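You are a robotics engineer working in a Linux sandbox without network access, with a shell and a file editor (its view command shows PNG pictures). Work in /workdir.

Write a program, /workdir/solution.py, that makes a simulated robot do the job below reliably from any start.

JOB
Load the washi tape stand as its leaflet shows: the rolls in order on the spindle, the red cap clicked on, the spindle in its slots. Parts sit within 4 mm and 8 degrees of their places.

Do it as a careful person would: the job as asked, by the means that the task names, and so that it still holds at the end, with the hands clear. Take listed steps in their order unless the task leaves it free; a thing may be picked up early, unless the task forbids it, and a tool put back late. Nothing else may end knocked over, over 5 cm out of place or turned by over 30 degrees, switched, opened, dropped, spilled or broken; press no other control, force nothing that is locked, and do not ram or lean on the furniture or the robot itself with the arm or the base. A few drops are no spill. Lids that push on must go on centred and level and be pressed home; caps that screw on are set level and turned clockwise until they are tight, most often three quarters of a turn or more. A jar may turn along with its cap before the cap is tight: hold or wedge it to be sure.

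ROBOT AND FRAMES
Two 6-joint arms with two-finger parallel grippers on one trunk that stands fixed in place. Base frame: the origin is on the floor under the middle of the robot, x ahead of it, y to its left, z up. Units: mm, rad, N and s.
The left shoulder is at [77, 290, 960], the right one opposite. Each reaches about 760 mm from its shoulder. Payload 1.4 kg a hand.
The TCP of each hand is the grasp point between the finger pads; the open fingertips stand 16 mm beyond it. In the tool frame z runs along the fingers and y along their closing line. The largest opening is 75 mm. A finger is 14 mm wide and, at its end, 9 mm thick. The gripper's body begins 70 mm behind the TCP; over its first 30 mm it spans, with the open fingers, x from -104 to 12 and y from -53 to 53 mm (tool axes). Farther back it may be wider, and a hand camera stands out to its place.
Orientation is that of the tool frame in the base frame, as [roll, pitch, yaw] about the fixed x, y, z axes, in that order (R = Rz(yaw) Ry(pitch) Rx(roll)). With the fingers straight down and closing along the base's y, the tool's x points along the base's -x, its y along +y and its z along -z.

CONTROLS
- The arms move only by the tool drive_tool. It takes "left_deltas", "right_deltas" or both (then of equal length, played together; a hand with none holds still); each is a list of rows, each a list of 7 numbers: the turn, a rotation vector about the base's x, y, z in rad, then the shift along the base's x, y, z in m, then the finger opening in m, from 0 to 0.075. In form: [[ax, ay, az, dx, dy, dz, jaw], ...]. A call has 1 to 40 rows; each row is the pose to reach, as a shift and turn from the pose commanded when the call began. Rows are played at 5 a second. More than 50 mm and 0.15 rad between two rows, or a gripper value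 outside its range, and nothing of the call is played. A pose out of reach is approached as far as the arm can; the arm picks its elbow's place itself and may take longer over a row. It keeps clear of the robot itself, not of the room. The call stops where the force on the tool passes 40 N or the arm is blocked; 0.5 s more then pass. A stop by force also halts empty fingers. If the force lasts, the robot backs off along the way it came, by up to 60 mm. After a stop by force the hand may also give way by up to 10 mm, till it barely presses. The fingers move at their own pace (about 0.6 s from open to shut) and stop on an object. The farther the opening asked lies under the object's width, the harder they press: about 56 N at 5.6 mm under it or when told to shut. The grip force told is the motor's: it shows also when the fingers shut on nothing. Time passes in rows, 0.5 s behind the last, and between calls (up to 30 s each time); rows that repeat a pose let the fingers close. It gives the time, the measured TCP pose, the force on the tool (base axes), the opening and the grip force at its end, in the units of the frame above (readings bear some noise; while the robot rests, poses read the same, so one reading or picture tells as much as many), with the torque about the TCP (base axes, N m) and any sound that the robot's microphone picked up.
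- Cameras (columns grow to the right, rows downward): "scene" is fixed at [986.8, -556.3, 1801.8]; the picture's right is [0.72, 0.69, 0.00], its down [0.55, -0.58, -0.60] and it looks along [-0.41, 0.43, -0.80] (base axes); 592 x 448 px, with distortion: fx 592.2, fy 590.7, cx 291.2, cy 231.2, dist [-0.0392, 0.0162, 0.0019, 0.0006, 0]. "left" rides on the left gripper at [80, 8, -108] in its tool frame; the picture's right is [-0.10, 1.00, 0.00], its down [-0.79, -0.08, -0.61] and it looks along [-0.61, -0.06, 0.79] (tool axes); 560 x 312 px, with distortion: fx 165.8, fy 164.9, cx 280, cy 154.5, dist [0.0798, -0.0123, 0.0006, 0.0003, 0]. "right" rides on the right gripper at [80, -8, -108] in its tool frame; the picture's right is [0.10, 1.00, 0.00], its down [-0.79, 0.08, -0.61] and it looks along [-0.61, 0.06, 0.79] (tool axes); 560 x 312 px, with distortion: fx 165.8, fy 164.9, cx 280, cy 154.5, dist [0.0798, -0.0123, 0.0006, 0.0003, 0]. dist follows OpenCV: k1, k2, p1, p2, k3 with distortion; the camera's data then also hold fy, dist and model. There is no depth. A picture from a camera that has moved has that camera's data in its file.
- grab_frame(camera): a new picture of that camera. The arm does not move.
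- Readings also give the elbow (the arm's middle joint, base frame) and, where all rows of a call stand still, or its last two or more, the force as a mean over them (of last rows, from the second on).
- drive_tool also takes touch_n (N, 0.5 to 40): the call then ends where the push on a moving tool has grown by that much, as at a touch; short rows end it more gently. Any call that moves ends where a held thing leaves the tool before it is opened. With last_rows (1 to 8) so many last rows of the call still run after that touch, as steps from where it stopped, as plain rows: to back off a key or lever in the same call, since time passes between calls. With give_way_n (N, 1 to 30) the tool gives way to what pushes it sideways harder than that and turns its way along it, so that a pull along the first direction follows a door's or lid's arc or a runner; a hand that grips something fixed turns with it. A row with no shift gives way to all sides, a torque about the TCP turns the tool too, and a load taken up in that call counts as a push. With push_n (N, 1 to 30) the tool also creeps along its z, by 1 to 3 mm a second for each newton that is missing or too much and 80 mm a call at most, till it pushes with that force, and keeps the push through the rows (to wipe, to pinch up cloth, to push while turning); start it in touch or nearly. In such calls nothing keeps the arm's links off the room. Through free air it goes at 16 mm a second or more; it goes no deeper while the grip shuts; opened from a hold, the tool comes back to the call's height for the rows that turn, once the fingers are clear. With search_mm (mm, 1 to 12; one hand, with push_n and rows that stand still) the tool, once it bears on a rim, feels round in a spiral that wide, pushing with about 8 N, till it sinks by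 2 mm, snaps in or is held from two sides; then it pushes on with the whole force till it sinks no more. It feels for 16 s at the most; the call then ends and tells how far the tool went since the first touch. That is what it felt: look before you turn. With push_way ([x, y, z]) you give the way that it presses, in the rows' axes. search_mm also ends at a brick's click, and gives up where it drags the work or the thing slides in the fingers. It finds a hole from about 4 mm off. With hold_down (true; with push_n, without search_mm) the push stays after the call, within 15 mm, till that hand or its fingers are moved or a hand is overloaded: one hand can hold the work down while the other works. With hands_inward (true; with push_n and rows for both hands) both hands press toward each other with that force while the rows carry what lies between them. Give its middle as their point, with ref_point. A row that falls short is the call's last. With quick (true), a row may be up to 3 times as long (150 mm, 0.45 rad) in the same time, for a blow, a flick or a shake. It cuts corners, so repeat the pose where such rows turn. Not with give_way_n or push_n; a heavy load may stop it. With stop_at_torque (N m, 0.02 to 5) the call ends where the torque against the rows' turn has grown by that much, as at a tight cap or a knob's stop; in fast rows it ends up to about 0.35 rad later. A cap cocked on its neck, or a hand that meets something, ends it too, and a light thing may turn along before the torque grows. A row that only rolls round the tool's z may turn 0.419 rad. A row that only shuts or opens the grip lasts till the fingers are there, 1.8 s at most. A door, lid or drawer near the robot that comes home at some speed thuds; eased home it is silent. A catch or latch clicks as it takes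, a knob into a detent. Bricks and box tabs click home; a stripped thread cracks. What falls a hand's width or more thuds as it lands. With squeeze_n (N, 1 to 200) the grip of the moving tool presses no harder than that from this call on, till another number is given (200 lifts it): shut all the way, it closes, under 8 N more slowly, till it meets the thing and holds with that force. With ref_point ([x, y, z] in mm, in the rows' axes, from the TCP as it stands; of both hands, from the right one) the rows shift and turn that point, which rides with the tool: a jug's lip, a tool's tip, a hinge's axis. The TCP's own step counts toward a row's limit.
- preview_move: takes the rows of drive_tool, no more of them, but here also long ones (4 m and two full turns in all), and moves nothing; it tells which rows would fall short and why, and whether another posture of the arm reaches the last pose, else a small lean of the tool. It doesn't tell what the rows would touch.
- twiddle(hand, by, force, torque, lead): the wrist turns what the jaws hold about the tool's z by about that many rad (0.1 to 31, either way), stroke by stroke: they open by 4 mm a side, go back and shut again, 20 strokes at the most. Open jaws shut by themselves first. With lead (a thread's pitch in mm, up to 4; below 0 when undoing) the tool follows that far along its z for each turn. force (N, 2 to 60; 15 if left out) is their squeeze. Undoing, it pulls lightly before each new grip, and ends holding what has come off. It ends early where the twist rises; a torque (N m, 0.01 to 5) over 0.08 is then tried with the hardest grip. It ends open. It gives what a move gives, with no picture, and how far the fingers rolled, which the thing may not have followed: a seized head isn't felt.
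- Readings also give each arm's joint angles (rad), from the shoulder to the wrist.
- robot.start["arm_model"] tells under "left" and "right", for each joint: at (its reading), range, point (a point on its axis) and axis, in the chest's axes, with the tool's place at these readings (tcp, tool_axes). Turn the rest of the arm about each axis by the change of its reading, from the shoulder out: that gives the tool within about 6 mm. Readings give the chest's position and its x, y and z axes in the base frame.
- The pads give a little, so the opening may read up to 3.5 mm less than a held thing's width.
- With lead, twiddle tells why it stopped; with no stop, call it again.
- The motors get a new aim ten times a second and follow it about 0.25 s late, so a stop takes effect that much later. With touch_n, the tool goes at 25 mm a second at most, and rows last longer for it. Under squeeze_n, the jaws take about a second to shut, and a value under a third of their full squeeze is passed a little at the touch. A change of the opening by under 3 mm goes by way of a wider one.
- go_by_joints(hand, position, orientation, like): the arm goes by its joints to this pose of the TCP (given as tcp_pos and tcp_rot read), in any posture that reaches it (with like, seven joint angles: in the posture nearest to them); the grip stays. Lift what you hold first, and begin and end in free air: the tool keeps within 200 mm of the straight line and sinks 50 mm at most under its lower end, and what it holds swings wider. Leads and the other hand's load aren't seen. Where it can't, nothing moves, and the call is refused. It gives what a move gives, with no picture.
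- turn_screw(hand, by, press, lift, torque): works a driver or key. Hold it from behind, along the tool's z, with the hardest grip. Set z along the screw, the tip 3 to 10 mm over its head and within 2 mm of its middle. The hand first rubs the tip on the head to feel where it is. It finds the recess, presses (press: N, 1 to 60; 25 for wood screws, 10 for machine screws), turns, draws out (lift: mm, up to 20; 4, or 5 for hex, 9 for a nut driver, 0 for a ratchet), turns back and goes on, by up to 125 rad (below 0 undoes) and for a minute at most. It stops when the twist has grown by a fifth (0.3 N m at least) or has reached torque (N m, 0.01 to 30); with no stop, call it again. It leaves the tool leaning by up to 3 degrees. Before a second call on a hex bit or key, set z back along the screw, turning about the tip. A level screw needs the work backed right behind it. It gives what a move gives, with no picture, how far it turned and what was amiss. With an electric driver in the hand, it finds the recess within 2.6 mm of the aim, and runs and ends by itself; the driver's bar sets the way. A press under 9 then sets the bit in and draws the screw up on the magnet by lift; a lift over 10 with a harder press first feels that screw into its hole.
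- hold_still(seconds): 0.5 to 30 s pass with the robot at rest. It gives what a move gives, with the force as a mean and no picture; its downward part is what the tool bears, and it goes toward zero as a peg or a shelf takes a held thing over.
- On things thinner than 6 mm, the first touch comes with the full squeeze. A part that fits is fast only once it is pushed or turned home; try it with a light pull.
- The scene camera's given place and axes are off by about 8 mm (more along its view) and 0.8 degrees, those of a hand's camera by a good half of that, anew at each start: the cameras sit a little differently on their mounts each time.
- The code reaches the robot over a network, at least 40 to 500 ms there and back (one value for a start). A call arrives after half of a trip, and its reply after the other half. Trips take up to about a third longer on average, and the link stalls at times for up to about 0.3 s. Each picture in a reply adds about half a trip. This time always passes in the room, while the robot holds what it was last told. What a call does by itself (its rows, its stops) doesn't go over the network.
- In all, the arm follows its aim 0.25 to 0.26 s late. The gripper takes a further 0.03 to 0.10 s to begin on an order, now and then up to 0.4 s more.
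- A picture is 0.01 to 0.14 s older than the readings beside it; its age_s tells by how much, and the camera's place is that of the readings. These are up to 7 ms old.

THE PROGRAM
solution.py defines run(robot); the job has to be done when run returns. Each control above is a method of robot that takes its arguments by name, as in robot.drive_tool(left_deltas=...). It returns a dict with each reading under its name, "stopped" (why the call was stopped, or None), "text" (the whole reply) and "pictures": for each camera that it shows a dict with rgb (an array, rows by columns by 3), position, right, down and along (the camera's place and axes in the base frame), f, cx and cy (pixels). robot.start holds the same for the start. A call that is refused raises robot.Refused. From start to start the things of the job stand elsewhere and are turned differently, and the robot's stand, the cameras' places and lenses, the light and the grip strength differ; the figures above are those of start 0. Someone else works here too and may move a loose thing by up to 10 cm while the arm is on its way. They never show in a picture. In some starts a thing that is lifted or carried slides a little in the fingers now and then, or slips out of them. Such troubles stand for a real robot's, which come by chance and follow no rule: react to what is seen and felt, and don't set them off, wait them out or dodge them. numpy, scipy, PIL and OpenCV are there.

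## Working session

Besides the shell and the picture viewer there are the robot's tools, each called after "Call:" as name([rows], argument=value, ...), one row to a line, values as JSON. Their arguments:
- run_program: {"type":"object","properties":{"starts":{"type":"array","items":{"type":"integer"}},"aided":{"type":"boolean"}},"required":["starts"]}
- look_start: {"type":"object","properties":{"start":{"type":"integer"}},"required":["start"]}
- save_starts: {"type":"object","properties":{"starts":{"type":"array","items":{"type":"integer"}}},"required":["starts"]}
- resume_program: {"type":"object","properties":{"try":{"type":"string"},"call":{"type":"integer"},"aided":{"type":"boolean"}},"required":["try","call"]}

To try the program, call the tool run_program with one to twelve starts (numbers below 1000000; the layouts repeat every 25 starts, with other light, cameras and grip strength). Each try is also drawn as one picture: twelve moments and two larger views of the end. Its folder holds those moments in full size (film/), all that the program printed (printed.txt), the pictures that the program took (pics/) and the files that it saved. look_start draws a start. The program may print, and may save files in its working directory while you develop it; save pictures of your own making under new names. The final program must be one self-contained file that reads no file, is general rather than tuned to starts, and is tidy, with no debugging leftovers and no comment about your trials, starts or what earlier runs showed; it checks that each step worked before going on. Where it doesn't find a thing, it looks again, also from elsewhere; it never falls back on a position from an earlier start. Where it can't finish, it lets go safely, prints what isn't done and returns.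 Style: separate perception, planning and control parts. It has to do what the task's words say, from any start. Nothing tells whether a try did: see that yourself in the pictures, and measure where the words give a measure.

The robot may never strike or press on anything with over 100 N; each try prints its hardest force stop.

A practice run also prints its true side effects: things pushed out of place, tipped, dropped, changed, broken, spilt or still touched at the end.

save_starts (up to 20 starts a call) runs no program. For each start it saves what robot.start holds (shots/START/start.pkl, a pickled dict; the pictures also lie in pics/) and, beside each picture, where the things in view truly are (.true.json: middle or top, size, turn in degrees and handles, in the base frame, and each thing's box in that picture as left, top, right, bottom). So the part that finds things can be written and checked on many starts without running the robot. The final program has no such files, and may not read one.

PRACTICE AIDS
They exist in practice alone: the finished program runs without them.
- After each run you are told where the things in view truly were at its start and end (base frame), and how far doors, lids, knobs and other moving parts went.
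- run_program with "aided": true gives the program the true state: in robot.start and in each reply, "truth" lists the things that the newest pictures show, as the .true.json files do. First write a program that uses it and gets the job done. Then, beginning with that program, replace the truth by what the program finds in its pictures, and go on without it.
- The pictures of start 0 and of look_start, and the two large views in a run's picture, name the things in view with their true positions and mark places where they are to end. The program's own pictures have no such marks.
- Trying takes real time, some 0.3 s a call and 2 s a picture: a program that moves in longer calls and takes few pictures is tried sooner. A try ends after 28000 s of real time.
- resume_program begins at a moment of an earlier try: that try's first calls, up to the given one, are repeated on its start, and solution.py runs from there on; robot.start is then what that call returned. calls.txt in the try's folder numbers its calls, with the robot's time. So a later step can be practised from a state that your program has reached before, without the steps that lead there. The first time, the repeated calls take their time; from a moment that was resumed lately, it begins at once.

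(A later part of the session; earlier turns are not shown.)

```bash
cd /workdir; cat src/00_geometry.py src/10_models.py
```

```text
"""Load the washi tape stand: four rolls and the cap on the spindle, the spindle in the slots.

Parts of this file: geometry, perception, planning, control, the job.
Lengths are in mm and angles in rad. A pose is a 4 x 4 matrix; a twist is a shift
followed by a rotation vector, both in the axes of the pose that it changes.
"""
import contextlib
import copy
import itertools

import cv2
import numpy as np
from scipy.spatial import ConvexHull
from scipy.spatial.transform import Rotation

# ======================================================================================
# Geometry
# ======================================================================================

X, Y, UP = np.eye(3)
TABLE_Z = 730.0
DEG = np.pi / 180


def unit(v):
    return v / np.maximum(np.linalg.norm(v, axis=-1, keepdims=True), 1e-12)


def skew(v):
    return np.array([[0, -v[2], v[1]], [v[2], 0, -v[0]], [-v[1], v[0], 0]])


def turn(rotvec):
    return cv2.Rodrigues(np.array(rotvec, float))[0]


def turns(axis, angles):
    """A stack of rotations about one axis."""
    cross, angles = skew(axis), np.asarray(angles, float)[..., None, None]
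    return np.eye(3) + np.sin(angles) * cross + (1 - np.cos(angles)) * cross @ cross


def rotvec_of(rotation):
    flat = Rotation.from_matrix(rotation.reshape(-1, 3, 3)).as_rotvec()
    return flat.reshape(rotation.shape[:-1])


def rigid(position=(0, 0, 0), rotation=np.eye(3)):
    stack = np.broadcast_shapes(np.shape(position)[:-1], np.shape(rotation)[:-2])
    pose = np.zeros(stack + (4, 4))
    pose[..., :3, :3], pose[..., :3, 3], pose[..., 3, 3] = rotation, position, 1
    return pose


def inverse(pose):
    back = pose[..., :3, :3].swapaxes(-1, -2)
    return rigid(-(back @ pose[..., :3, 3:])[..., 0], back)


def carry(pose, points):
    """A point, or a list of points, moved by a pose or by each of a stack of poses."""
    points = np.asarray(points, float)
    origin = pose[..., :3, 3] if points.ndim == 1 else pose[..., None, :3, 3]
    return points @ pose[..., :3, :3].swapaxes(-1, -2) + origin


def nudge(pose, twist):
    return pose @ rigid(twist[:3], turn(twist[3:]))


def twist_between(a, b):
    step = inverse(a) @ b
    return np.r_[step[:3, 3], rotvec_of(step[:3, :3])]


def adjoint(pose):
    rotation = pose[:3, :3]
    return np.block([[rotation, skew(pose[:3, 3]) @ rotation], [np.zeros((3, 3)), rotation]])


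def shifted(pose, shift):
    return rigid(pose[..., :3, 3] + shift, pose[..., :3, :3])


def on_table(x, y, yaw=0.0):
    return rigid((x, y, TABLE_Z), turn(yaw * UP))


def swing(a, b):
    """The smallest rotation that takes direction a to direction b."""
    axis = np.cross(a, b)
    if np.linalg.norm(axis) < 1e-9:
        axis = 1e-9 * np.cross(a, np.eye(3)[np.abs(a).argmin()])
    return turn(unit(axis) * np.arctan2(np.linalg.norm(axis), a @ b))


def angle_between(a, b):
    return np.arccos(np.clip(unit(a) @ unit(b), -1, 1))


def box_corners(xs, ys, zs):
    return np.array(list(itertools.product(xs, ys, zs)), float)


def ring(radius, z, count):
    angles = np.arange(count) * 2 * np.pi / count
    return np.column_stack([radius * np.cos(angles), radius * np.sin(angles), np.full(count, z)])


class Convex:
    """The convex hull of some corners."""

    def __init__(self, corners):
        self.corners = np.array(corners, float)
        self.hull = ConvexHull(self.corners)
        planes = self.hull.equations
        self.planes = planes[np.unique(planes.round(4), axis=0, return_index=True)[1]]

    def crossing(self, origin, rays):
        """How far along each ray it enters and leaves; it misses where that is out of order."""
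        slope = self.planes[:, :3] @ rays.T
        slope[np.abs(slope) < 1e-9] = 1e-9
        reach = -(self.planes[:, :3] @ origin + self.planes[:, 3])[:, None] / slope
        return (np.where(slope < 0, reach, 0).max(axis=0),
                np.where(slope > 0, reach, np.inf).min(axis=0))

    def distance(self, points):
        """A lower bound of each point's distance; negative inside."""
        return (points @ self.planes[:, :3].T + self.planes[:, 3]).max(axis=-1)

    def skin(self, spacing):
        """Points that cover the surface."""
        points = []
        for triangle in self.corners[self.hull.simplices]:
            n = int(np.ceil(np.linalg.norm(triangle - triangle[[1, 2, 0]], axis=1).max() / spacing))
            shares = [(i, j, n - i - j) for i in range(n + 1) for j in range(n + 1 - i)]
            points.append(np.array(shares) @ triangle / n)
        points = np.vstack([self.corners] + points)
        keep = np.unique((points / (0.8 * spacing)).round(), axis=0, return_index=True)[1]
        return points[np.union1d(keep, np.arange(len(self.corners)))]


class Shape:
    """Convex pieces, each with an optional cut-out, and the edges that can form an outline."""

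    def __init__(self, pieces, lines=(), barrels=(), hollow=False):
        self.pieces = pieces
        self.barrels = barrels
        self.hollow = hollow
        self.corners = np.vstack([solid.corners for solid, _ in pieces])
        self.middle = (self.corners.min(axis=0) + self.corners.max(axis=0)) / 2
        self.radius = np.linalg.norm(self.corners - self.middle, axis=1).max()
        self.lines = [self._sample(line) for line in lines]

    @staticmethod
    def _sample(line, spacing=2.5):
        """Points along a polyline, and the piece of line that each stands for."""
        points, steps = [], []
        for a, b in zip(line[:-1], line[1:]):
            n = max(1, round(np.linalg.norm(b - a) / spacing))
            points.append(a + (np.arange(n)[:, None] + 0.5) / n * (b - a))
            steps.append(np.tile((b - a) / n, (n, 1)))
        return np.vstack(points), np.vstack(steps)

    def edges(self, eye):
        """The sampled edges, with the flanks of round parts as they are seen from eye."""
        samples = list(self.lines)
        for radius, low, high in self.barrels:
            opening = np.arccos(min(1.0, radius / max(np.hypot(eye[0], eye[1]), 1e-6)))
            for angle in np.arctan2(eye[1], eye[0]) + np.array([-opening, opening]):
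                x, y = radius * np.cos(angle), radius * np.sin(angle)
                samples.append(self._sample(np.array([[x, y, low], [x, y, high]])))
        return np.vstack([s[0] for s in samples]), np.vstack([s[1] for s in samples])

    def trace(self, origin, rays):
        """The depth along each ray, and whether it meets the shape's own colour there."""
        depth = np.full(len(rays), np.inf)
        coloured = np.zeros(len(rays), bool)
        for solid, cut in self.pieces:
            near, far = solid.crossing(origin, rays)
            through = np.zeros(len(rays), bool)
            if cut is not None:
                cut_near, cut_far = cut.crossing(origin, rays)
                through = (cut_near <= near) & (near < cut_far)
                near = np.where(through, cut_far, near)
            first = (near < far) & (near < depth)
            depth[first] = near[first]
            coloured[first] = ~(through & self.hollow)[first]
        return depth, coloured

    def distance(self, points):
        return np.min([solid.distance(points) for solid, _ in self.pieces], axis=0)


def closed(points):
    return np.vstack([points, points[:1]])


def turned_shape(steps, bore=None):
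    """A round part about its z axis, from steps of (radius, low, high, chamfer at the top)."""
    pieces, lines, barrels = [], [], []
    cut = None
    if bore:
        top = steps[-1][2]
        cut = Convex(np.vstack([ring(bore, -1, 24), ring(bore, top + 1, 24)]))
        lines += [closed(ring(bore, z, 40)) for z in (0, top)]
    for radius, low, high, chamfer in steps:
        rims = [(radius, low), (radius, high - chamfer)]
        if chamfer:
            rims.append((radius - chamfer, high))
        pieces.append((Convex(np.vstack([ring(r, z, 24) for r, z in rims])), cut))
        lines += [closed(ring(r, z, 48)) for r, z in rims]
        barrels.append((radius, low, high - chamfer))
    return Shape(pieces, lines, barrels, hollow=bool(bore))


def solid_shape(*corner_sets):
    return Shape([(Convex(corners), None) for corners in corner_sets])


# ======================================================================================
# Models: the kit and the robot
# ======================================================================================

LEAFLET_ORDER = ("yellow", "teal", "pink", "blue")
STACK = (*LEAFLET_ORDER, "cap")
ROLL_RADIUS = {"yellow": 23.75, "teal": 25.75, "pink": 22.85, "blue": 24.9}
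ROLL_HEIGHT = {"yellow": 14.8, "teal": 24.8, "pink": 14.8, "blue": 19.7}
CORE_RADIUS = 17.15
JOURNAL_RADIUS, FLANGE_RADIUS, PEG_RADIUS = 14.0, 20.0, 6.8
FLANGE_TOP, BARREL_TOP, PEG_TOP = 17.0, 94.5, 107.0
CAP_FLANGE, CAP_HEIGHT = 4.0, 18.0
LOADED_LENGTH = BARREL_TOP + CAP_HEIGHT
END_PLAY = 2.6
SLOT_RADIUS, SLOT_CENTRE, STAND_TOP = 15.0, 46.0, 61.8


def stand_shape():
    """A base and two slotted uprights; the slots' axis is the x axis."""
    length, width, base = 57.6, 39.9, 14.0
    rim = np.array([(length, width), (-length, width), (-length, -width), (length, -width)])
    pieces = [(Convex(box_corners((-length, length), (-width, width), (0, base))), None)]
    lines = [closed(np.column_stack([rim, np.full(4, z)])) for z in (0, base)]
    lines += [np.array([(x, y, 0), (x, y, base)]) for x, y in rim]
    slot = [(SLOT_RADIUS * np.cos(a), SLOT_CENTRE - SLOT_RADIUS * np.sin(a))
            for a in np.linspace(0, np.pi, 13)]
    horn = [(32, base), (24, STAND_TOP), (19, STAND_TOP), (SLOT_RADIUS, 57)]
    face = horn + slot + [(-y, z) for y, z in horn[::-1]]
    notch = slot + [(y, STAND_TOP + 1) for y in (-SLOT_RADIUS, SLOT_RADIUS)]

    def slab(profile, xs):
        return np.array([(x, y, z) for x in xs for y, z in profile], float)

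    for side in (-1, 1):
        xs = (45.0 * side, 54.7 * side)
        pieces.append((Convex(slab(face, xs)), Convex(slab(notch, (44 * side, 56 * side)))))
        lines += [slab(face, [x]) for x in xs] + [slab([face[i]], xs) for i in (1, -2)]
    return Shape(pieces, lines)


SHAPES = {
    "stand": stand_shape(),
    "spindle": turned_shape([(JOURNAL_RADIUS, 0, 14, 0), (FLANGE_RADIUS, 14, FLANGE_TOP, 0),
                             (JOURNAL_RADIUS, FLANGE_TOP, BARREL_TOP, 2),
                             (PEG_RADIUS, BARREL_TOP, PEG_TOP, 1.7)]),
    "cap": turned_shape([(FLANGE_RADIUS, 0, CAP_FLANGE, 0),
                         (JOURNAL_RADIUS, CAP_FLANGE, CAP_HEIGHT, 0)]),
    **{name: turned_shape([(ROLL_RADIUS[name], 0, ROLL_HEIGHT[name], 0)], bore=CORE_RADIUS)
       for name in LEAFLET_ORDER},
}


def seat_height(name):
    """Where a part's underside belongs on the spindle."""
    if name == "cap":
        return BARREL_TOP
    return FLANGE_TOP + sum(ROLL_HEIGHT[n] + 0.2 for n in LEAFLET_ORDER[:LEAFLET_ORDER.index(name)])


def on_side(height, sag):
    return rigid(height * UP, turn((np.pi / 2 + sag * DEG) * Y))


def upside_down(name):
    """The pose of a roll or the cap that is turned over where it stands."""
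    return rigid(2 * SHAPES[name].middle[2] * UP, turn(np.pi * X))


# The two ways round that the spindle can lie in the stand.
SLOT_POSES = [rigid(rotation=turn(heading * UP))
              @ shifted(on_side(SLOT_CENTRE - SLOT_RADIUS + JOURNAL_RADIUS, 0), -LOADED_LENGTH / 2 * X)
              for heading in (0, np.pi)]

# How each part can rest on the table, the usual way first, and at how many headings to try it.
RESTS = {
    "stand": [(np.eye(4), np.arange(0, 180, 20))],
    "spindle": [(np.eye(4), [0]), (on_side(21.3, 4.5), np.arange(0, 360, 20))],
    "cap": [(np.eye(4), [0]), (upside_down("cap"), [0]), (on_side(19.7, 23), np.arange(0, 360, 30))],
    **{name: [(np.eye(4), [0]), (on_side(ROLL_RADIUS[name], 0), np.arange(0, 180, 20))]
       for name in LEAFLET_ORDER},
}

HANDS = ("left", "right")
FULL_OPENING = 75.0
FINGER_SECTIONS = np.array([
    # z, x from, x to, y inside, y outside
    [16, -5.1, 5.3, 0.0, 2.5],
    [9, -11.0, 6.4, -0.2, 3.1],
    [0, -18.8, 6.2, -0.1, 4.7],
    [-15, -32.4, 7.4, 0.8, 6.8],
    [-35, -50.1, 7.1, 2.0, 15.6],
    [-52, -72.2, 7.5, 3.6, 22.2],
])


def other_hand(hand):
    return HANDS[1 - HANDS.index(hand)]


def finger_sections(side, opening):
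    return [box_corners((x0, x1), side * (opening / 2 + np.array([y0, y1])), (z,))
            for z, x0, x1, y0, y1 in FINGER_SECTIONS]


def finger_shape(side, opening):
    sections = finger_sections(side, opening)
    pieces = [(Convex(np.vstack(pair)), None) for pair in zip(sections, sections[1:])]
    ridges = [np.array([section[i] for section in sections[:5]]) for i in range(4)]
    return Shape(pieces, ridges + [closed(sections[0][[0, 1, 3, 2]])])


def finger_bulk(side, opening):
    """What a finger can touch with: its blade, its tip and its carriage."""
    sections = finger_sections(side, opening)
    ys = side * (opening / 2 + np.array([0, 9, 22]))
    return [np.vstack(sections[:4] + [box_corners((-7, 7), ys[:2], (16, -15))]),
            np.vstack(sections[3:]), box_corners((-92, 8), ys[::2], (-54, -68))]


PALM = box_corners((-104, 12), (-53, 53), (-64, -100))
WRIST = np.vstack([ring(36, z, 10) for z in (-100, -200)]) + (-44, 0, 0)
CAMERA_HOUSING = box_corners((-13, 13), (-13, 13), (-24, 1))
CAMERA_ROD = box_corners((-10, 80), (-12, 12), (-112, -130))
LINK_RADIUS = 48.0


def limb(a, b, radius):
    """Corners of a prism round a link from a to b."""
    along = unit(b - a)
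    rim = ring(radius, 0, 6) @ swing(UP, along).T
    return np.vstack([rim + a - 0.7 * radius * along, rim + b + 0.7 * radius * along])


def pose_from_reading(reply, hand):
    rotation = Rotation.from_euler("xyz", reply[hand + "_tcp_rot"]).as_matrix()
    return rigid(reply[hand + "_tcp_pos"], rotation)


class Chain:
    """The kinematics of one arm, from the robot's arm model. Works on stacks of postures.

    The elbow is kept bent: near the straight arm the tool can't be steered finely."""

    LEAST_ELBOW_BEND = 0.46

    def __init__(self, start, hand):
        model = start["arm_model"][hand]
        chest = rigid(start["chest position"], np.array(start["chest axes"]).T)
        limits = np.array(model["range"])
        moving = limits[:, 1] > limits[:, 0]
        self.low, self.high = limits[moving].T
        self.low[2] = self.LEAST_ELBOW_BEND
        self.rest = np.array(model["at"])[moving]
        self.points = carry(chest, np.array(model["point"])[moving])
        self.axes = unit(np.array(model["axis"])[moving] @ chest[:3, :3].T)
        axes = Rotation.from_matrix(np.array(model["tool_axes"]).T).as_matrix()
        self.rest_tool = chest @ rigid(model["tcp"], axes)
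        self.base = self.points[0]

    def layout(self, joints):
        """The tool's pose, and a point on each joint's axis with that axis."""
        change = np.asarray(joints) - self.rest
        motion = np.tile(np.eye(4), change.shape[:-1] + (1, 1))
        points, axes = [], []
        for i, (point, axis) in enumerate(zip(self.points, self.axes)):
            points.append(carry(motion, point))
            axes.append(motion[..., :3, :3] @ axis)
            rotation = turns(axis, change[..., i])
            motion = motion @ rigid(point - rotation @ point, rotation)
        return motion @ self.rest_tool, np.stack(points, axis=-2), np.stack(axes, axis=-2)

    def tool(self, joints):
        return self.layout(joints)[0]

    def tool_and_jacobian(self, joints):
        """The tool's pose, and its shift and turn in base axes for each joint's turn."""
        tool, points, axes = self.layout(joints)
        shifts = np.cross(axes, tool[..., None, :3, 3] - points)
        return tool, np.concatenate([shifts, axes], axis=-1).swapaxes(-1, -2)

    def facing(self, positions):
        """An elbow-up posture, hand down, that faces each position."""
        sight, rest = positions - self.base, self.points[3] - self.base
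        heading = np.arctan2(sight[..., 1], sight[..., 0]) - np.arctan2(rest[1], rest[0])
        joints = np.tile([0, 0.6, 1.5, 0.6, np.pi / 2, 0], heading.shape + (1,))
        joints[..., 0] = self.rest[0] + heading * self.axes[0, 2]
        return joints

    def solve(self, poses, seed=None, margin=0.0):
        """The postures that come nearest to these poses, and whether they reach them."""
        if seed is None:
            seed = self.facing(poses[..., :3, 3] - 150 * poses[..., :3, 2])
        joints = np.array(np.broadcast_to(seed, poses.shape[:-2] + (6,)))
        scale = np.array([1, 1, 1, 200, 200, 200])
        for _ in range(24):
            tool, jacobian = self.tool_and_jacobian(joints)
            twist = rotvec_of(poses[..., :3, :3] @ tool[..., :3, :3].swapaxes(-1, -2))
            miss = np.concatenate([poses[..., :3, 3] - tool[..., :3, 3], twist], axis=-1) * scale
            size = np.linalg.norm(miss, axis=-1)
            if size.max() < 0.005:
                break
            jacobian = jacobian * scale[:, None]
            across = jacobian.swapaxes(-1, -2)
            damping = (1 + 20 * size)[..., None, None] * np.eye(6)
            step = np.linalg.solve(across @ jacobian + damping, across @ miss[..., None])[..., 0]
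            step /= np.maximum(1, np.abs(step).max(axis=-1, keepdims=True) / 0.5)
            joints = np.clip(joints + step, self.low + margin, self.high - margin)
        return joints, size < 0.2
```

```bash
cd /workdir; cat src/20_vision.py
```

```text
# ======================================================================================
# Perception: what one picture tells about one thing
# ======================================================================================

class Colour:
    """A colour as hue and saturation in the plane of (log R/G, log G/B), grey at its origin.
    A dark one stands out by its shade too. Blur makes its edges show so many pixels inset."""

    def __init__(self, hue, saturation, spread, shade=0.0, inset=0.0):
        self.hue, self.saturation, self.spread = hue * DEG, saturation, spread * DEG
        self.inset = inset
        red, blue = saturation * np.cos(self.hue), -saturation * np.sin(self.hue)
        rgb = np.exp([red, 0.0, blue])
        self.weights = (unit(rgb - rgb.mean()) + shade / np.sqrt(3)).astype(np.float32)

    def likeness(self, picture, window):
        """For each pixel, from 0 to 1, how well it fits the colour."""
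        off = (picture.hue[window] - self.hue + np.pi) % (2 * np.pi) - np.pi
        strength = np.clip((picture.saturation[window] / self.saturation - 0.25) / 0.35, 0, 1)
        return (strength / (1 + (off / self.spread) ** 4)).astype(np.float32)

    def contrast(self, picture):
        """A one-channel picture in which a thing of this colour is brighter than its ground."""
        return picture.rgb @ self.weights


class Black:
    """The colour of the fingers."""

    inset = 0.0

    def likeness(self, picture, window):
        return np.clip((85 - picture.rgb[window].max(axis=2)) / 30, 0, 1)

    def contrast(self, picture):
        return -picture.rgb.mean(axis=2)


COLOURS = {
    "stand": Colour(34, 0.30, 15, shade=-0.3, inset=0.3), "spindle": Colour(58, 0.34, 10),
    "cap": Colour(6, 0.85, 11, inset=0.3), "yellow": Colour(81, 0.68, 10),
    "teal": Colour(178, 0.78, 22), "pink": Colour(-24, 0.35, 16), "blue": Colour(-113, 0.50, 20),
}
CAP_AGAINST_ROLLS = Colour(6, 0.85, 11, inset=-0.5)
WHOLE = (slice(None), slice(None))


class Picture:
    """A white-balanced picture with its lens."""

    _ray_maps = {}

    def __init__(self, data):
        rgb = np.asarray(data["rgb"], np.float32)
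        self.height, self.width = rgb.shape[:2]
        self.focal = np.array([data["f"], data.get("fy", data["f"])])
        self.centre = np.array([data["cx"], data["cy"]])
        self.dist = np.array(data.get("dist", np.zeros(5)), float)
        axes = np.column_stack([data["right"], data["down"], data["along"]])
        self.given_pose = rigid(data["position"], Rotation.from_matrix(axes).as_matrix())

        lit = rgb[rgb.max(axis=2) >= np.percentile(rgb.max(axis=2), 40)] + 4
        self.rgb = rgb / np.median(lit / lit[:, 1:2], axis=0) * (120 / np.median(lit[:, 1]))
        self.rgb = self.rgb.astype(np.float32)
        logs = np.log(cv2.GaussianBlur(self.rgb, (0, 0), 0.6) + 5)
        red, yellow = logs[..., 0] - logs[..., 1], logs[..., 1] - logs[..., 2]
        self.hue, self.saturation = np.arctan2(yellow, red), np.hypot(red, yellow)
        self.rays = self._ray_map()

    def _ray_map(self):
        key = (self.width, self.height, *self.focal, *self.centre, *self.dist)
        if key not in self._ray_maps:
            pixels = np.dstack(np.meshgrid(np.arange(self.width), np.arange(self.height)))
            flat = (pixels - self.centre) / self.focal
            goal = flat.copy()
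            for _ in range(20):
                flat += 0.8 * (goal - self._distort(flat))
            self._ray_maps[key] = unit(np.dstack([flat, np.ones(flat.shape[:2])]))
        return self._ray_maps[key]

    def _distort(self, flat):
        k1, k2, p1, p2, k3 = self.dist
        x, y = flat[..., 0], flat[..., 1]
        r = np.minimum(x * x + y * y, 4.0)
        gain = 1 + r * (k1 + r * (k2 + r * k3))
        return np.stack([x * gain + 2 * p1 * x * y + p2 * (r + 2 * x * x),
                         y * gain + 2 * p2 * x * y + p1 * (r + 2 * y * y)], axis=-1)

    def project(self, points):
        """Pixels of points in the camera's axes; those behind it land far outside."""
        flat = points[..., :2] / np.maximum(points[..., 2:], 1e-3)
        return self._distort(np.clip(flat, -5, 5)) * self.focal + self.centre

    def project_slope(self, points):
        """How the pixels move with the points: n x 2 x 3."""
        pixels = self.project(points)
        return np.stack([(self.project(points + 0.01 * axis) - pixels) / 0.01
                         for axis in np.eye(3)], axis=-1)

    def contains(self, pixels, border=0):
        size = np.array([self.width, self.height])
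        return np.all((pixels >= border) & (pixels <= size - 1 - border), axis=-1)

    def window(self, shape, pose, border=0):
        """The part of the picture that a shape at this pose can cover, as two slices."""
        corners = carry(pose, shape.corners)
        size = np.array([self.width, self.height])
        if corners[:, 2].max() < 5:
            return slice(0, 0), slice(0, 0)
        pixels = self.project(corners)
        low = np.clip(np.floor(pixels.min(axis=0)) - border - 2, 0, size).astype(int)
        high = np.clip(np.ceil(pixels.max(axis=0)) + border + 3, 0, size).astype(int)
        return slice(low[1], high[1]), slice(low[0], high[0])

    def render(self, shape, pose, window):
        """The depth and the coloured pixels of a shape within a window."""
        rays = self.rays[window]
        depth, coloured = shape.trace(inverse(pose)[:3, 3], rays.reshape(-1, 3) @ pose[:3, :3])
        return depth.reshape(rays.shape[:2]), coloured.reshape(rays.shape[:2])

    def cover(self, solids, window):
        """A depth picture of some (shape, pose) pairs, filled in within a window."""
        depth = np.full((self.height, self.width), np.inf)
        for shape, pose in solids:
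            part = tuple(slice(max(a.start, b.start), min(a.stop, b.stop))
                         for a, b in zip(window, self.window(shape, pose)))
            if depth[part].size:
                depth[part] = np.minimum(depth[part], self.render(shape, pose, part)[0])
        return depth


def sample(image, pixels):
    pixels = np.atleast_2d(pixels).astype(np.float32)
    if pixels.ndim == 2:
        return sample(image, pixels[:, None])[:, 0]
    return cv2.remap(image, pixels[..., 0], pixels[..., 1], cv2.INTER_CUBIC,
                     borderMode=cv2.BORDER_REPLICATE)


def outline(picture, shape, pose, cover):
    """The visible border of a shape's colour: points in the shape's axes, their pixels,
    outward normals in the picture, lengths in pixels, and slopes of pixel by point.
    cover is the depth picture of everything else."""
    eye = inverse(pose)[:3, 3]
    points, steps = shape.edges(eye)
    seen = carry(pose, points)
    pixels = picture.project(seen)
    keep = picture.contains(pixels, 3) & (seen[:, 2] > 10)
    points, steps, seen, pixels = points[keep], steps[keep], seen[keep], pixels[keep]
    slopes = picture.project_slope(seen) @ pose[:3, :3]
    along = np.einsum("nij,nj->ni", slopes, steps)
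    normals = unit(np.column_stack([along[:, 1], -along[:, 0]]))

    sight = points - eye
    distance = np.linalg.norm(sight, axis=1)
    across = unit(np.cross(sight, steps))
    across *= np.sign(np.einsum("ni,nij,nj->n", normals, slopes, across))[:, None]
    depth_a, colour_a = shape.trace(eye, unit(sight + 0.15 * across))
    depth_b, colour_b = shape.trace(eye, unit(sight - 0.45 * across))
    depth_c, colour_c = shape.trace(eye, unit(sight - 0.15 * across))
    depth_d, colour_d = shape.trace(eye, unit(sight + 0.45 * across))
    forward = colour_b & ~colour_a & (np.minimum(depth_a, depth_b) > distance - 6)
    backward = colour_d & ~colour_c & (np.minimum(depth_c, depth_d) > distance - 6)
    normals[backward] *= -1
    keep = forward ^ backward
    for offset in (-2, 0, 2):
        column, row = (pixels + offset * normals).round().astype(int).T
        keep &= cover[row, column] > distance - 3
    lengths = np.linalg.norm(along, axis=1)
    return points[keep], pixels[keep], normals[keep], lengths[keep], slopes[keep]


def find_edges(contrast, pixels, normals, reach):
    """How far along each normal the contrast falls off, and how steeply."""
    offsets = np.arange(-reach - 1, reach + 1.01, 0.25)
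    probes = pixels[:, None] + offsets[None, :, None] * normals[:, None]
    beside = normals[:, None, ::-1] * (0.8, -0.8)
    profile = sum(sample(contrast, probes + side * beside) for side in (-1, 0, 1)) / 3
    fall, offsets = (profile[:, :-6] - profile[:, 6:]) / 1.5, offsets[3:-3]
    peaks = (fall[:, 1:-1] >= fall[:, :-2]) & (fall[:, 1:-1] > fall[:, 2:])
    merit = peaks * fall[:, 1:-1] * np.exp(-(offsets[1:-1] / reach) ** 2)
    rows, best = np.arange(len(pixels)), merit.argmax(axis=1) + 1
    before, peak, after = (fall[rows, best + i] for i in (-1, 0, 1))
    between = 0.5 * (before - after) / np.minimum(before - 2 * peak + after, -1e-6)
    found = merit.max(axis=1) > 0
    return np.where(found, offsets[best] + 0.25 * between, 0), np.where(found, peak, 0)


class Match:
    """A shape fitted to a picture, starting from a pose in the camera's axes and its covariance.

    pose is the result. information and gradient tell what the edges say about a twist from it.
    in_view is the share of the shape that nothing known hides; quality runs from 0 to 1."""

    def __init__(self, picture, shape, colour, pose, covariance, solids):
        self.picture, self.shape, self.colour = picture, shape, colour
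        self.expected, self.covariance, self.pose = pose, covariance, pose
        self.in_view = self.quality = self.pixels = 0.0
        self.information, self.gradient = np.zeros((6, 6)), np.zeros(6)
        middle = carry(pose, shape.middle)
        self.distance = np.linalg.norm(middle)
        if middle[2] < 0.3 * self.distance:
            return
        self.gate = int(min(60, 3 + 3.5 * np.sqrt(np.linalg.eigvalsh(self._pixel_spread()[1])[-1])))
        self.cover = picture.cover(solids, picture.window(shape, pose, self.gate + 8))
        self._judge_colour()

    def _pixel_spread(self):
        """How the shape's middle moves in the picture with a twist, and its covariance there."""
        middle = carry(self.pose, self.shape.middle)
        slope = self.picture.project_slope(middle[None])[0] @ self.pose[:3, :3]
        slope = np.hstack([slope, -slope @ skew(self.shape.middle)])
        return slope, slope @ self.covariance @ slope.T + np.eye(2)

    def _judge_colour(self):
        """How much more of the colour there is inside the outline than round it."""
        window = self.picture.window(self.shape, self.pose, 6)
        if not self.cover[window].size:
            self.in_view = self.pixels = 0.0
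            return 0.0
        depth, coloured = self.picture.render(self.shape, self.pose, window)
        inside = coloured & (self.cover[window] > depth - 2)
        self.pixels = inside.sum()
        framed = self.picture.contains(self.picture.project(carry(self.pose, self.shape.corners)))
        self.in_view = framed.mean() * self.pixels / max(1, coloured.sum())
        if self.pixels < 12:
            return 0.0
        away = cv2.distanceTransform((~coloured).astype(np.uint8), cv2.DIST_L2, 3)
        around = (away > 1.5) & (away < 6) & np.isinf(self.cover[window])
        likeness = self.colour.likeness(self.picture, window)
        return likeness[inside].mean() - likeness[around].sum() / (around.sum() + 10)

    def slide(self):
        """Move the shape onto the patch of its colour that fits best within the gate."""
        window = self.picture.window(self.shape, self.pose, self.gate)
        if not self.cover[window].size:
            return 0.0
        depth, coloured = self.picture.render(self.shape, self.pose, window)
        if coloured.sum() < 12:
            return 0.0
        rows, columns = np.nonzero(coloured)
        box = slice(rows.min(), rows.max() + 1), slice(columns.min(), columns.max() + 1)
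        front = np.where(coloured, depth, np.median(depth[coloured])) - 2
        evidence = (self.colour.likeness(self.picture, window) - 0.35) * (self.cover[window] > front)
        evidence = np.pad(evidence.astype(np.float32), self.gate)
        evidence = evidence[box[0].start:box[0].stop + 2 * self.gate,
                            box[1].start:box[1].stop + 2 * self.gate]
        scores = cv2.matchTemplate(evidence, coloured[box].astype(np.float32), cv2.TM_CCORR)
        scores /= max(self.pixels, 0.3 * coloured.sum())
        steps = np.arange(-self.gate, self.gate + 1)
        shifts = np.dstack(np.meshgrid(steps, steps))
        tightness = np.linalg.inv(self._pixel_spread()[1])
        scores -= 0.006 * np.einsum("rci,ij,rcj->rc", shifts, tightness, shifts)
        self._shift(shifts.reshape(-1, 2)[scores.argmax()])
        return scores.max()

    def slide_by_edges(self):
        """Move the shape to where the contrast across its outline is greatest within the gate."""
        _, pixels, normals, _, _ = outline(self.picture, self.shape, self.pose, self.cover)
        contrast = self.colour.contrast(self.picture)
        steps = np.arange(-self.gate, self.gate + 1)
        shifts = np.dstack(np.meshgrid(steps, steps)).reshape(-1, 1, 2)
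        fall = (sample(contrast, shifts + pixels - 1.5 * normals)
                - sample(contrast, shifts + pixels + 1.5 * normals))
        self._shift(shifts[np.clip(fall, -40, 40).sum(axis=1).argmax(), 0])

    def _shift(self, shift):
        slope, spread = self._pixel_spread()
        self.pose = nudge(self.pose, self.covariance @ slope.T @ np.linalg.solve(spread, shift))

    def refine(self, reaches=(5, 4, 3, 2, 2)):
        """Fit the outline to the picture's edges."""
        contrast, support = self.colour.contrast(self.picture), 0.0
        for reach in reaches:
            points, pixels, normals, lengths, slopes = outline(
                self.picture, self.shape, self.pose, self.cover)
            if len(points) < 8:
                return self
            offsets, strengths = find_edges(contrast, pixels - self.colour.inset * normals,
                                            normals, reach)
            sharp = np.clip(strengths / max(np.percentile(strengths, 75), 1e-3), 0, 1) ** 2
            weights = (np.minimum(lengths, 2.5) / 2 * sharp * (strengths > 1.5)
                       / (1 + (4 * offsets / reach) ** 2) ** 2 / 0.4 ** 2)
            support = np.average((strengths > 1.5) & (np.abs(offsets) < 1.0), weights=lengths)
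            self._weigh(points, normals, slopes, offsets, weights)
            known = twist_between(self.expected, self.pose)
            gain = self.covariance @ np.linalg.inv(np.eye(6) + self.information @ self.covariance)
            step = gain @ (self.gradient + self.information @ known) - known
            self.pose = nudge(self.pose, step)
            self.gradient = self.gradient - self.information @ step
        self.quality = max(0.0, self._judge_colour()) * support
        return self

    def _weigh(self, points, normals, slopes, offsets, weights):
        """The normal equations, less what a swollen or shifted outline could explain as well."""
        pull = np.einsum("ni,nij->nj", normals, slopes)
        rows = np.column_stack([pull, np.cross(points, pull), np.ones(len(points)), normals])
        swell = np.hypot(0.15, 0.15 * self.picture.focal[0] / self.distance)
        normal = rows.T @ (rows * weights[:, None])
        normal[6:, 6:] += np.diag(1 / np.array([swell, 0.2, 0.2]) ** 2)
        gradient = rows.T @ (weights * offsets)
        share = normal[:6, 6:] @ np.linalg.inv(normal[6:, 6:])
        self.information = normal[:6, :6] - share @ normal[6:, :6]
        self.gradient = gradient[:6] - share @ gradient[6:]

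    def fit(self):
        if self.pixels >= 12:
            self.slide()
            self.refine()
        return self

    def good(self):
        return self.quality > 0.35 and self.in_view > 0.15

    def conspicuous(self):
        """Whether the shape could hardly be overlooked if it were there."""
        return self.in_view > 0.4 and self.pixels > 60
```

```bash
cd /workdir; cat src/30_tracker.py
```

```text
# ======================================================================================
# Perception: where everything is
# ======================================================================================

def spread(shift, tilt, spin=None):
    """A twist's covariance from the standard deviations of its shift and of its turn (degrees)."""
    turning = np.array([tilt, tilt, tilt if spin is None else spin]) * DEG
    return np.diag(np.r_[np.broadcast_to(shift, 3), turning] ** 2)


def spread_on_table(pose, shift, yaw):
    """The covariance of a thing that rests on the table at about this pose."""
    to_own_axes = adjoint(rigid(rotation=pose[:3, :3].T))
    return to_own_axes @ spread((shift, shift, 0.3), 0.3, yaw) @ to_own_axes.T


def settled(name, pose, rest):
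    """The pose in this way of resting on the table that lies nearest to a measured one."""
    heading = (pose[:3, :3] @ rest[:3, :3].T)[:2, 0]
    result = on_table(0, 0, np.arctan2(heading[1], heading[0])) @ rest
    gap = carry(pose, SHAPES[name].middle) - carry(result, SHAPES[name].middle)
    return shifted(result, gap * (1, 1, 0))


class Tracker:
    """A Kalman filter over a tree of frames: the tools, the cameras and the parts.

    The state of a tool is the error of its arm's joint readings. That of any other
    frame is its pose in the frame that it rides on."""

    JOINT_ERROR = np.array([0.02, 0.03, 0.03, 0.04, 0.04, 0.04])
    JOINT_DRIFT = np.array([0.003, 0.004, 0.004, 0.006, 0.006, 0.006])

    def __init__(self, start, chains):
        self.chains = chains
        frames = [*HANDS, *(hand + " camera" for hand in HANDS), "scene camera", *SHAPES]
        self.slots = {name: slice(6 * i, 6 * i + 6) for i, name in enumerate(frames)}
        self.covariance = np.zeros((6 * len(frames), 6 * len(frames)))
        self.parent = {name: None for name in SHAPES}
        self.local = {name: np.eye(4) for name in SHAPES}
        self.lost = set(SHAPES)
        self.joints, self.errors, self.openings, self.given_mounts = {}, {}, {}, {}
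        for hand in HANDS:
            tool = pose_from_reading(start, hand)
            self.joints[hand] = chains[hand].solve(tool, chains[hand].rest)[0]
            self.errors[hand] = np.zeros(6)
            self.openings[hand] = start[hand + "_gripper_width"]
            self.loosen(hand, np.diag(self.JOINT_ERROR ** 2))
            self.given_mounts[hand] = inverse(tool) @ Picture(start["pictures"][hand]).given_pose
            self.put(hand + " camera", hand, self.given_mounts[hand], spread(5, 0.5))
        self.put("scene camera", None, Picture(start["pictures"]["scene"]).given_pose,
                 spread((12, 12, 20), 1.2))

    def snapshot(self):
        return copy.deepcopy((self.covariance, self.parent, self.local, self.lost, self.errors))

    def restore(self, snapshot):
        self.covariance, self.parent, self.local, self.lost, self.errors = snapshot

    # ---- the tree of frames

    def put(self, name, parent, local, covariance):
        """Start a frame anew."""
        slot = self.slots[name]
        self.parent[name], self.local[name] = parent, local
        self.lost.discard(name)
        self.covariance[slot, :] = self.covariance[:, slot] = 0
        self.covariance[slot, slot] = covariance

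    def loosen(self, name, covariance):
        self.covariance[self.slots[name], self.slots[name]] += covariance

    def detach(self, name, covariance):
        """Leave a part where it is now, riding on nothing."""
        self.put(name, None, self.pose(name), covariance)

    def unsettle_rolls(self, name):
        """Allow for the play that the rolls have on a spindle which is lifted or lies."""
        play = 3 if self.parent["cap"] == name or self.is_upright(name) else 15
        for roll in set(self.group(name)[1:]).intersection(LEAFLET_ORDER):
            self.put(roll, name, rigid((seat_height(roll) + END_PLAY / 2) * UP),
                     spread((1.5, 1.5, play), 2))

    def lose(self, name):
        """Note that a part is gone from its place, with whatever rides on it."""
        self.detach(name, spread(0, 0))
        self.lost.add(name)

    def parts(self):
        """The parts whose places are known."""
        return [name for name in SHAPES if self.lost.isdisjoint(self.lineage(name))]

    def lineage(self, name):
        """A part and the frames that it rides on, directly or not."""
        return [] if name is None else [name] + self.lineage(self.parent.get(name))

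    def group(self, name):
        """A part and the parts that ride on it."""
        return [name] + [part for part in STACK if self.parent[part] == name]

    def holder(self, name):
        """The hand that a part rides on, if any."""
        return next((frame for frame in self.lineage(name) if frame in HANDS), None)

    def load(self, hand):
        """The part that a hand holds, if any."""
        return next((name for name in SHAPES if self.parent[name] == hand), None)

    def is_upright(self, name):
        return angle_between(self.pose(name)[:3, 2], UP) < 12 * DEG

    def true_joints(self, hand):
        return self.joints[hand] + self.errors[hand]

    def _locate(self, name):
        """A frame's pose in the base frame, and how its twist follows from the state."""
        slope = np.zeros((6, len(self.covariance)))
        if name is None:
            return np.eye(4), slope
        if name in HANDS:
            pose, jacobian = self.chains[name].tool_and_jacobian(self.true_joints(name))
            slope[:, self.slots[name]] = adjoint(rigid(rotation=pose[:3, :3].T)) @ jacobian
            return pose, slope
        pose, slope = self._locate(self.parent[name])
        slope = adjoint(inverse(self.local[name])) @ slope
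        slope[:, self.slots[name]] += np.eye(6)
        return pose @ self.local[name], slope

    def _relate(self, name, frame):
        (pose, slope), (origin, origin_slope) = self._locate(name), self._locate(frame)
        relative = inverse(origin) @ pose
        return relative, slope - adjoint(inverse(relative)) @ origin_slope

    def pose(self, name, frame=None):
        return self._relate(name, frame)[0]

    def doubt(self, name, frame=None):
        """The covariance of a frame's pose as seen from another."""
        slope = self._relate(name, frame)[1]
        return slope @ self.covariance @ slope.T

    # ---- readings

    def arm_moved(self, hand, tool, opening):
        joints = self.chains[hand].solve(tool, self.joints[hand])[0]
        way = np.abs(joints - self.joints[hand]).max()
        self.loosen(hand, np.diag(self.JOINT_DRIFT ** 2) * min(1.5, way / 0.5))
        self.joints[hand], self.openings[hand] = joints, opening

    def measure(self, name, frame, pose, information, gradient=np.zeros(6)):
        """Take in a measurement of one frame's pose in another."""
        total = np.zeros(len(self.covariance))
        for _ in range(3):
            expected, slope = self._relate(name, frame)
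            miss = twist_between(expected, pose) + slope @ total
            across = self.covariance @ slope.T
            gain = across @ np.linalg.inv(np.eye(6) + information @ slope @ across)
            step = gain @ (gradient + information @ miss) - total
            total += step
            for hand in HANDS:
                self.errors[hand] = self.errors[hand] + step[self.slots[hand]]
            for other in self.local:
                self.local[other] = nudge(self.local[other], step[self.slots[other]])
        self.covariance -= gain @ information @ across.T
        self.covariance = (self.covariance + self.covariance.T) / 2

    # ---- pictures

    def robot_solids(self, camera):
        """The arms as (shape, frame) pairs, without the housing of the camera that looks."""
        solids = []
        for hand in HANDS:
            points = self.chains[hand].layout(self.true_joints(hand))[1]
            solids += [(finger_shape(side, self.openings[hand]), hand) for side in (-1, 1)]
            solids += [(solid_shape(finger_bulk(side, self.openings[hand])[-1]), hand)
                       for side in (-1, 1)]
            solids += [(solid_shape(PALM), hand), (solid_shape(WRIST), hand)]
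            if camera != hand + " camera":
                solids += [(solid_shape(CAMERA_ROD), hand),
                           (solid_shape(CAMERA_HOUSING), hand + " camera")]
                solids += [(solid_shape(limb(points[i], points[i + 1], LINK_RADIUS)), None)
                           for i in range(4)]
        return solids

    def calibrate_mount(self, hand, picture):
        """Find how a hand's camera truly sits, from the fingers in its picture."""
        camera = hand + " camera"
        fingers = [finger_shape(side, self.openings[hand]) for side in (-1, 1)]
        shape = Shape(fingers[0].pieces + fingers[1].pieces)
        shape.lines = fingers[0].lines + fingers[1].lines
        match = Match(picture, shape, Black(), self.pose(hand, camera), self.doubt(hand, camera), [])
        match.slide_by_edges()
        match.refine()
        self.measure(hand, camera, match.pose, match.information, match.gradient)
        return match


class View:
    """One picture, tied to the tracker's frames."""

    def __init__(self, tracker, source, data):
        self.tracker, self.source, self.camera = tracker, source, source + " camera"
        self.picture = Picture(data)
        self.robot = tracker.robot_solids(self.camera)
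        self.matches, self.seen = {}, set()

    def solids(self, leave_out=()):
        to_camera = inverse(self.tracker.pose(self.camera))
        parts = [(SHAPES[name], name) for name in self.tracker.parts() if name not in leave_out]
        frames = {frame for _, frame in self.robot + parts}
        poses = {frame: to_camera @ self.tracker.pose(frame) for frame in frames}
        return [(shape, poses[frame]) for shape, frame in self.robot + parts]

    def match(self, name):
        pose, doubt = self.tracker.pose(name, self.camera), self.tracker.doubt(name, self.camera)
        fitted = name == "cap" and self.tracker.parent[name] == "spindle"
        colour = CAP_AGAINST_ROLLS if fitted else COLOURS[name]
        return Match(self.picture, SHAPES[name], colour, pose, doubt, self.solids([name]))

    def follow(self, names):
        """Update the parts that show where they are expected, the clearest first."""
        self.seen.difference_update(names)
        self.matches.update({name: self.match(name).fit() for name in names})
        changed = False
        for name in sorted(names, key=lambda n: -self.matches[n].quality * self.matches[n].in_view):
            match = self.matches[name]
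            if changed and not (match.good() and self._agrees(name, match)):
                match = self.matches[name] = self.match(name).fit()
            if match.good() and self._agrees(name, match):
                self.tracker.measure(name, self.camera, match.pose, match.information,
                                     match.gradient)
                self.seen.add(name)
                changed = True

    def _agrees(self, name, match):
        miss = twist_between(self.tracker.pose(name, self.camera), match.pose)
        miss += np.linalg.solve(match.information + np.linalg.inv(spread(10, 5)), match.gradient)
        doubt = self.tracker.doubt(name, self.camera)
        return miss @ np.linalg.solve(np.eye(6) + match.information @ doubt,
                                      match.information @ miss) < 30

    def missed(self, names):
        """Those of these parts that should show clearly but don't."""
        return [name for name in names if name not in self.seen and name in self.matches
                and self.matches[name].conspicuous()]

    def follow_all(self):
        """Follow every part; allow for a part that slid in the fingers and an arm that strayed."""
        tracker, hand = self.tracker, self.source
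        load = tracker.load(hand)
        if load:
            tracker.loosen(load, spread(1, 1))
        self.follow(tracker.parts())
        if load and not self.seen.intersection(tracker.group(load)):
            self._retry(load, spread(8, 12), tracker.group(load))
        still = [name for name in tracker.parts() if tracker.holder(name) is None]
        if hand in HANDS and len(self.missed(still)) > len(self.seen.intersection(still)):
            self._retry(hand, np.diag(tracker.JOINT_ERROR ** 2) / 2, still, at_least=2)

    def _retry(self, frame, slack, names, at_least=1):
        """Follow some parts again with more doubt about a frame; keep that if it helps."""
        before, seen, matches = self.tracker.snapshot(), set(self.seen), dict(self.matches)
        self.tracker.loosen(frame, slack)
        self.follow(names)
        if len(self.seen) < len(seen) + at_least:
            self.tracker.restore(before)
            self.seen, self.matches = seen, matches

    def patches(self, name):
        """Rays to the patches of a part's colour that have about its size if on the table."""
        shape, camera = SHAPES[name], self.tracker.pose(self.camera)
        mask = (COLOURS[name].likeness(self.picture, WHOLE) > 0.45).astype(np.uint8)
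        mask = cv2.morphologyEx(mask, cv2.MORPH_CLOSE, np.ones((3, 3), np.uint8))
        _, _, sizes, middles = cv2.connectedComponentsWithStats(mask)
        for area, middle in zip(sizes[1:, cv2.CC_STAT_AREA], middles[1:].round().astype(int)):
            sight = self.picture.rays[middle[1], middle[0]]
            ray = camera[:3, :3] @ sight
            if ray[2] > -0.15 or area < 12:
                continue
            reach = (TABLE_Z + min(shape.middle[2], 35) - camera[2, 3]) / ray[2]
            place = camera[:3, 3] + reach * ray
            share = area / (np.pi * (shape.radius * self.picture.focal[0] / (reach * sight[2])) ** 2)
            if reach > 0 and 0.04 < share < 2.5 and 150 < place[0] < 900 and abs(place[1]) < 600:
                yield ray

    def search(self, name, tumbled):
        """The best sighting of a part with its riders, as a quality and a pose."""
        tracker, camera = self.tracker, self.tracker.pose(self.camera)
        members = {member: tracker.pose(member, name) for member in tracker.group(name)}
        lead = "teal" if "teal" in members else name
        shape, solids, sightings = SHAPES[lead], self.solids(members), [(0.0, None)]
        slack = spread(8, 8) if tumbled else spread(3, 1.5)

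        def trial(member, pose, doubt):
            others = [(SHAPES[m], pose @ local) for m, local in members.items() if m != member]
            return Match(self.picture, SHAPES[member], COLOURS[member], pose @ members[member],
                         doubt, solids + others)

        for ray, (rest, headings) in itertools.product(self.patches(lead),
                                                       RESTS[name][:None if tumbled else 1]):
            trials = []
            for heading in headings:
                pose = on_table(0, 0, heading * DEG) @ rest
                middle = carry(pose @ members[lead], shape.middle) - camera[:3, 3]
                pose = shifted(pose, ray * middle[2] / ray[2] - middle)
                doubt = spread_on_table(pose @ members[lead], 0.2 * shape.radius, 10) + slack
                trials.append(trial(lead, inverse(camera) @ pose, doubt))
            trials = [match for match in trials if match.in_view > 0.3 / len(members)]
            scores = [match.slide() for match in trials]
            for index in np.argsort(scores)[::-1][:1 + len(members)]:
                match = trials[index]
                if scores[index] > 0.2 and match.refine().good():
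                    pose = match.pose @ inverse(members[lead])
                    fits = [match] + [trial(m, pose, slack).fit() for m in members if m != lead]
                    quality = np.average([fit.quality for fit in fits],
                                         weights=[fit.pixels for fit in fits])
                    quality *= min(1, 0.4 + match.in_view) if len(members) == 1 else 1.3
                    pose = camera @ pose
                    sightings.append((quality, pose if tumbled else settled(name, pose, rest)))
        return max(sightings, key=lambda sighting: sighting[0])


class Ground:
    """A map of the table that tells where things other than the kit stand, and how high they may be."""

    CELL, TALLEST = 10.0, 280.0
    ORIGIN = np.array([260.0, -700.0])
    SIZE = (80, 140)

    def __init__(self):
        cells = np.moveaxis(np.indices(self.SIZE), 0, -1) * self.CELL + self.ORIGIN
        self.points = np.dstack([cells, np.full(self.SIZE, TABLE_Z)])
        self.bare = np.zeros(self.SIZE, int)
        self.taken = np.zeros(self.SIZE, int)
        self.heights = np.zeros(self.SIZE)

    def add(self, view):
        """Mark the cells where a view shows bare table, and those where it shows something else."""
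        picture, tracker = view.picture, view.tracker
        seen = carry(inverse(tracker.pose(view.camera)), self.points)
        pixels = picture.project(seen)
        known = np.isfinite(picture.cover(view.solids(), (slice(0, picture.height),
                                                          slice(0, picture.width))))
        known = cv2.dilate(known.astype(np.uint8), np.ones((7, 7), np.uint8))
        clear = picture.contains(pixels, 2) & (seen[..., 2] > 0) & (sample(known, pixels) == 0)
        places = np.array([tracker.pose(name)[:3, 3] for name in tracker.parts()]).reshape(-1, 3)
        nearest = np.linalg.norm(self.points[:, :, None] - places, axis=-1).min(axis=-1, initial=1e3)
        if (clear & (nearest < 70)).sum() < 30:
            return
        light = cv2.GaussianBlur(np.log(picture.rgb.mean(axis=2) + 5), (0, 0), 0.8)
        rough = cv2.morphologyEx(light, cv2.MORPH_GRADIENT, np.ones((3, 3), np.uint8))
        light -= np.percentile(sample(light, pixels)[clear & (nearest < 70)], 70)
        other = (light > 0.22) | (light < -0.8) | (rough > 0.15)
        other = cv2.morphologyEx(other.astype(np.uint8), cv2.MORPH_CLOSE, np.ones((9, 9), np.uint8))
        other = sample(other, pixels) > 0
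        self.bare += clear & ~other
        self.taken += clear & other
        unseen = (self.bare == 0) & (self.points[..., 0] > 450) & (nearest > 90)
        blocked = ((self.taken >= np.maximum(self.bare, 1)) | unseen).astype(np.uint8)
        for operation in (cv2.MORPH_OPEN, cv2.MORPH_CLOSE):
            blocked = cv2.morphologyEx(blocked, operation, np.ones((3, 3), np.uint8))
        inside = self.CELL * cv2.distanceTransform(blocked, cv2.DIST_L2, 5)
        heights = blocked * np.minimum(15 + 2.2 * inside, self.TALLEST)
        self.heights = cv2.dilate(heights.astype(np.float32), np.ones((3, 3), np.uint8))

    def intrusion(self, points):
        """How deep each point may lie in a foreign thing."""
        cells = ((points[..., :2] - self.ORIGIN) / self.CELL).round().astype(int)
        mapped = np.all((cells >= 0) & (cells < self.SIZE), axis=-1)
        cells = np.clip(cells, 0, np.array(self.SIZE) - 1)
        heights = self.heights[cells[..., 0], cells[..., 1]] * mapped
        return np.maximum(0, TABLE_Z + heights - points[..., 2]) * (heights > 0)


class Senses:
    """Takes pictures and keeps the tracker and the map up to date."""

    def __init__(self, robot, chains):
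        self.robot, self.tracker, self.ground = robot, Tracker(robot.start, chains), Ground()
        self.fallen, self.displaced = set(), set()
        pictures = robot.start["pictures"]
        for hand in HANDS:
            self.tracker.calibrate_mount(hand, Picture(pictures[hand]))
        self.survey([View(self.tracker, source, pictures[source]) for source in ("scene", *HANDS)])

    def views(self, *sources):
        return [View(self.tracker, source, self.robot.grab_frame(camera=source)["pictures"][source])
                for source in sources]

    def look(self, *sources):
        """The parts that new pictures show in their places. Those seen elsewhere are displaced."""
        views = self.views(*sources)
        seen, gone = self._follow(views)
        self.displaced = set()
        for name in gone:
            before = self.tracker.pose(name)
            if self._find(name, views, tumbled=False):
                seen.add(name)
                if np.linalg.norm((self.tracker.pose(name) - before)[:3, 3]) > 8 or name == "stand":
                    self.displaced.add(name)
        return seen

    def survey(self, views=None):
        """Look with all cameras, search for whatever is gone from its place, and map the table."""
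        views = views or self.views("scene", *HANDS)
        for name in self._follow(views)[1]:
            self.tracker.lose(name)
        for name in SHAPES:
            if name in self.tracker.lost and name not in self.fallen:
                self._find(name, views, tumbled=False)
        if "spindle" in self.tracker.lost:
            self._find_fallen_spindle(views)
        for name in SHAPES:
            if name in self.tracker.lost and name != "spindle" and not self._find_on_spindle(name, views):
                self._find(name, views, tumbled=True)
        self.fallen &= self.tracker.lost
        for view in views:
            self.ground.add(view)

    def _follow(self, views):
        """The parts that the views show in their places, and the loose ones that are gone."""
        tracker = self.tracker
        for view in views:
            view.follow_all()
        seen = set().union(*(view.seen for view in views))
        loose = [name for name in tracker.parts() if tracker.parent[name] is None]
        return seen, [name for name in loose if not seen.intersection(tracker.group(name))
                      and any(view.missed(tracker.group(name)) for view in views)]

    def _find(self, name, views, tumbled):
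        """Search the views for a part on the table. Tells whether it was found."""
        for view in views:
            quality, pose = view.search(name, tumbled)
            if quality > 0.65:
                doubt = spread_on_table(pose, 30, 10) + tumbled * spread(10, 10)
                self.tracker.put(name, None, pose, doubt)
                if tumbled:
                    self.tracker.unsettle_rolls(name)
                for other in [view] + [v for v in views if v is not view]:
                    other.follow(self.tracker.group(name))
                return True
        return False

    def _find_fallen_spindle(self, views):
        """Search for the spindle with ever fewer parts on it: they may have come off as it fell."""
        tracker, intact = self.tracker, self.tracker.snapshot()
        while not self._find("spindle", views, tumbled=True):
            if len(tracker.group("spindle")) == 1:
                tracker.restore(intact)
                return
            tracker.lose(tracker.group("spindle")[-1])
        for name in tracker.group("spindle")[:0:-1]:
            before, place = tracker.snapshot(), tracker.pose(name)[:3, 3]
            if (any(name in view.seen for view in views) or not self._find(name, views, tumbled=True)
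                    or np.linalg.norm(tracker.pose(name)[:3, 3] - place) < 30):
                tracker.restore(before)
                return

    def _find_on_spindle(self, name, views):
        """Search for a part that may have fallen onto the spindle, at its seat or above it."""
        tracker = self.tracker
        if "spindle" in tracker.lost or name not in STACK[len(tracker.group("spindle")) - 1:][:1]:
            return False
        for height in np.arange(seat_height(name), PEG_TOP + 6, 12):
            before = tracker.snapshot()
            tracker.put(name, "spindle", rigid(height * UP), spread(4, 8))
            for view in views:
                view.follow([name])
            if sum(view.matches[name].quality for view in views if name in view.seen) > 0.9:
                if name == "cap" or tracker.pose(name, "spindle")[2, 3] > seat_height(name) + 5:
                    tracker.detach(name, spread(3, 3))
                return True
            tracker.restore(before)
        return False
```

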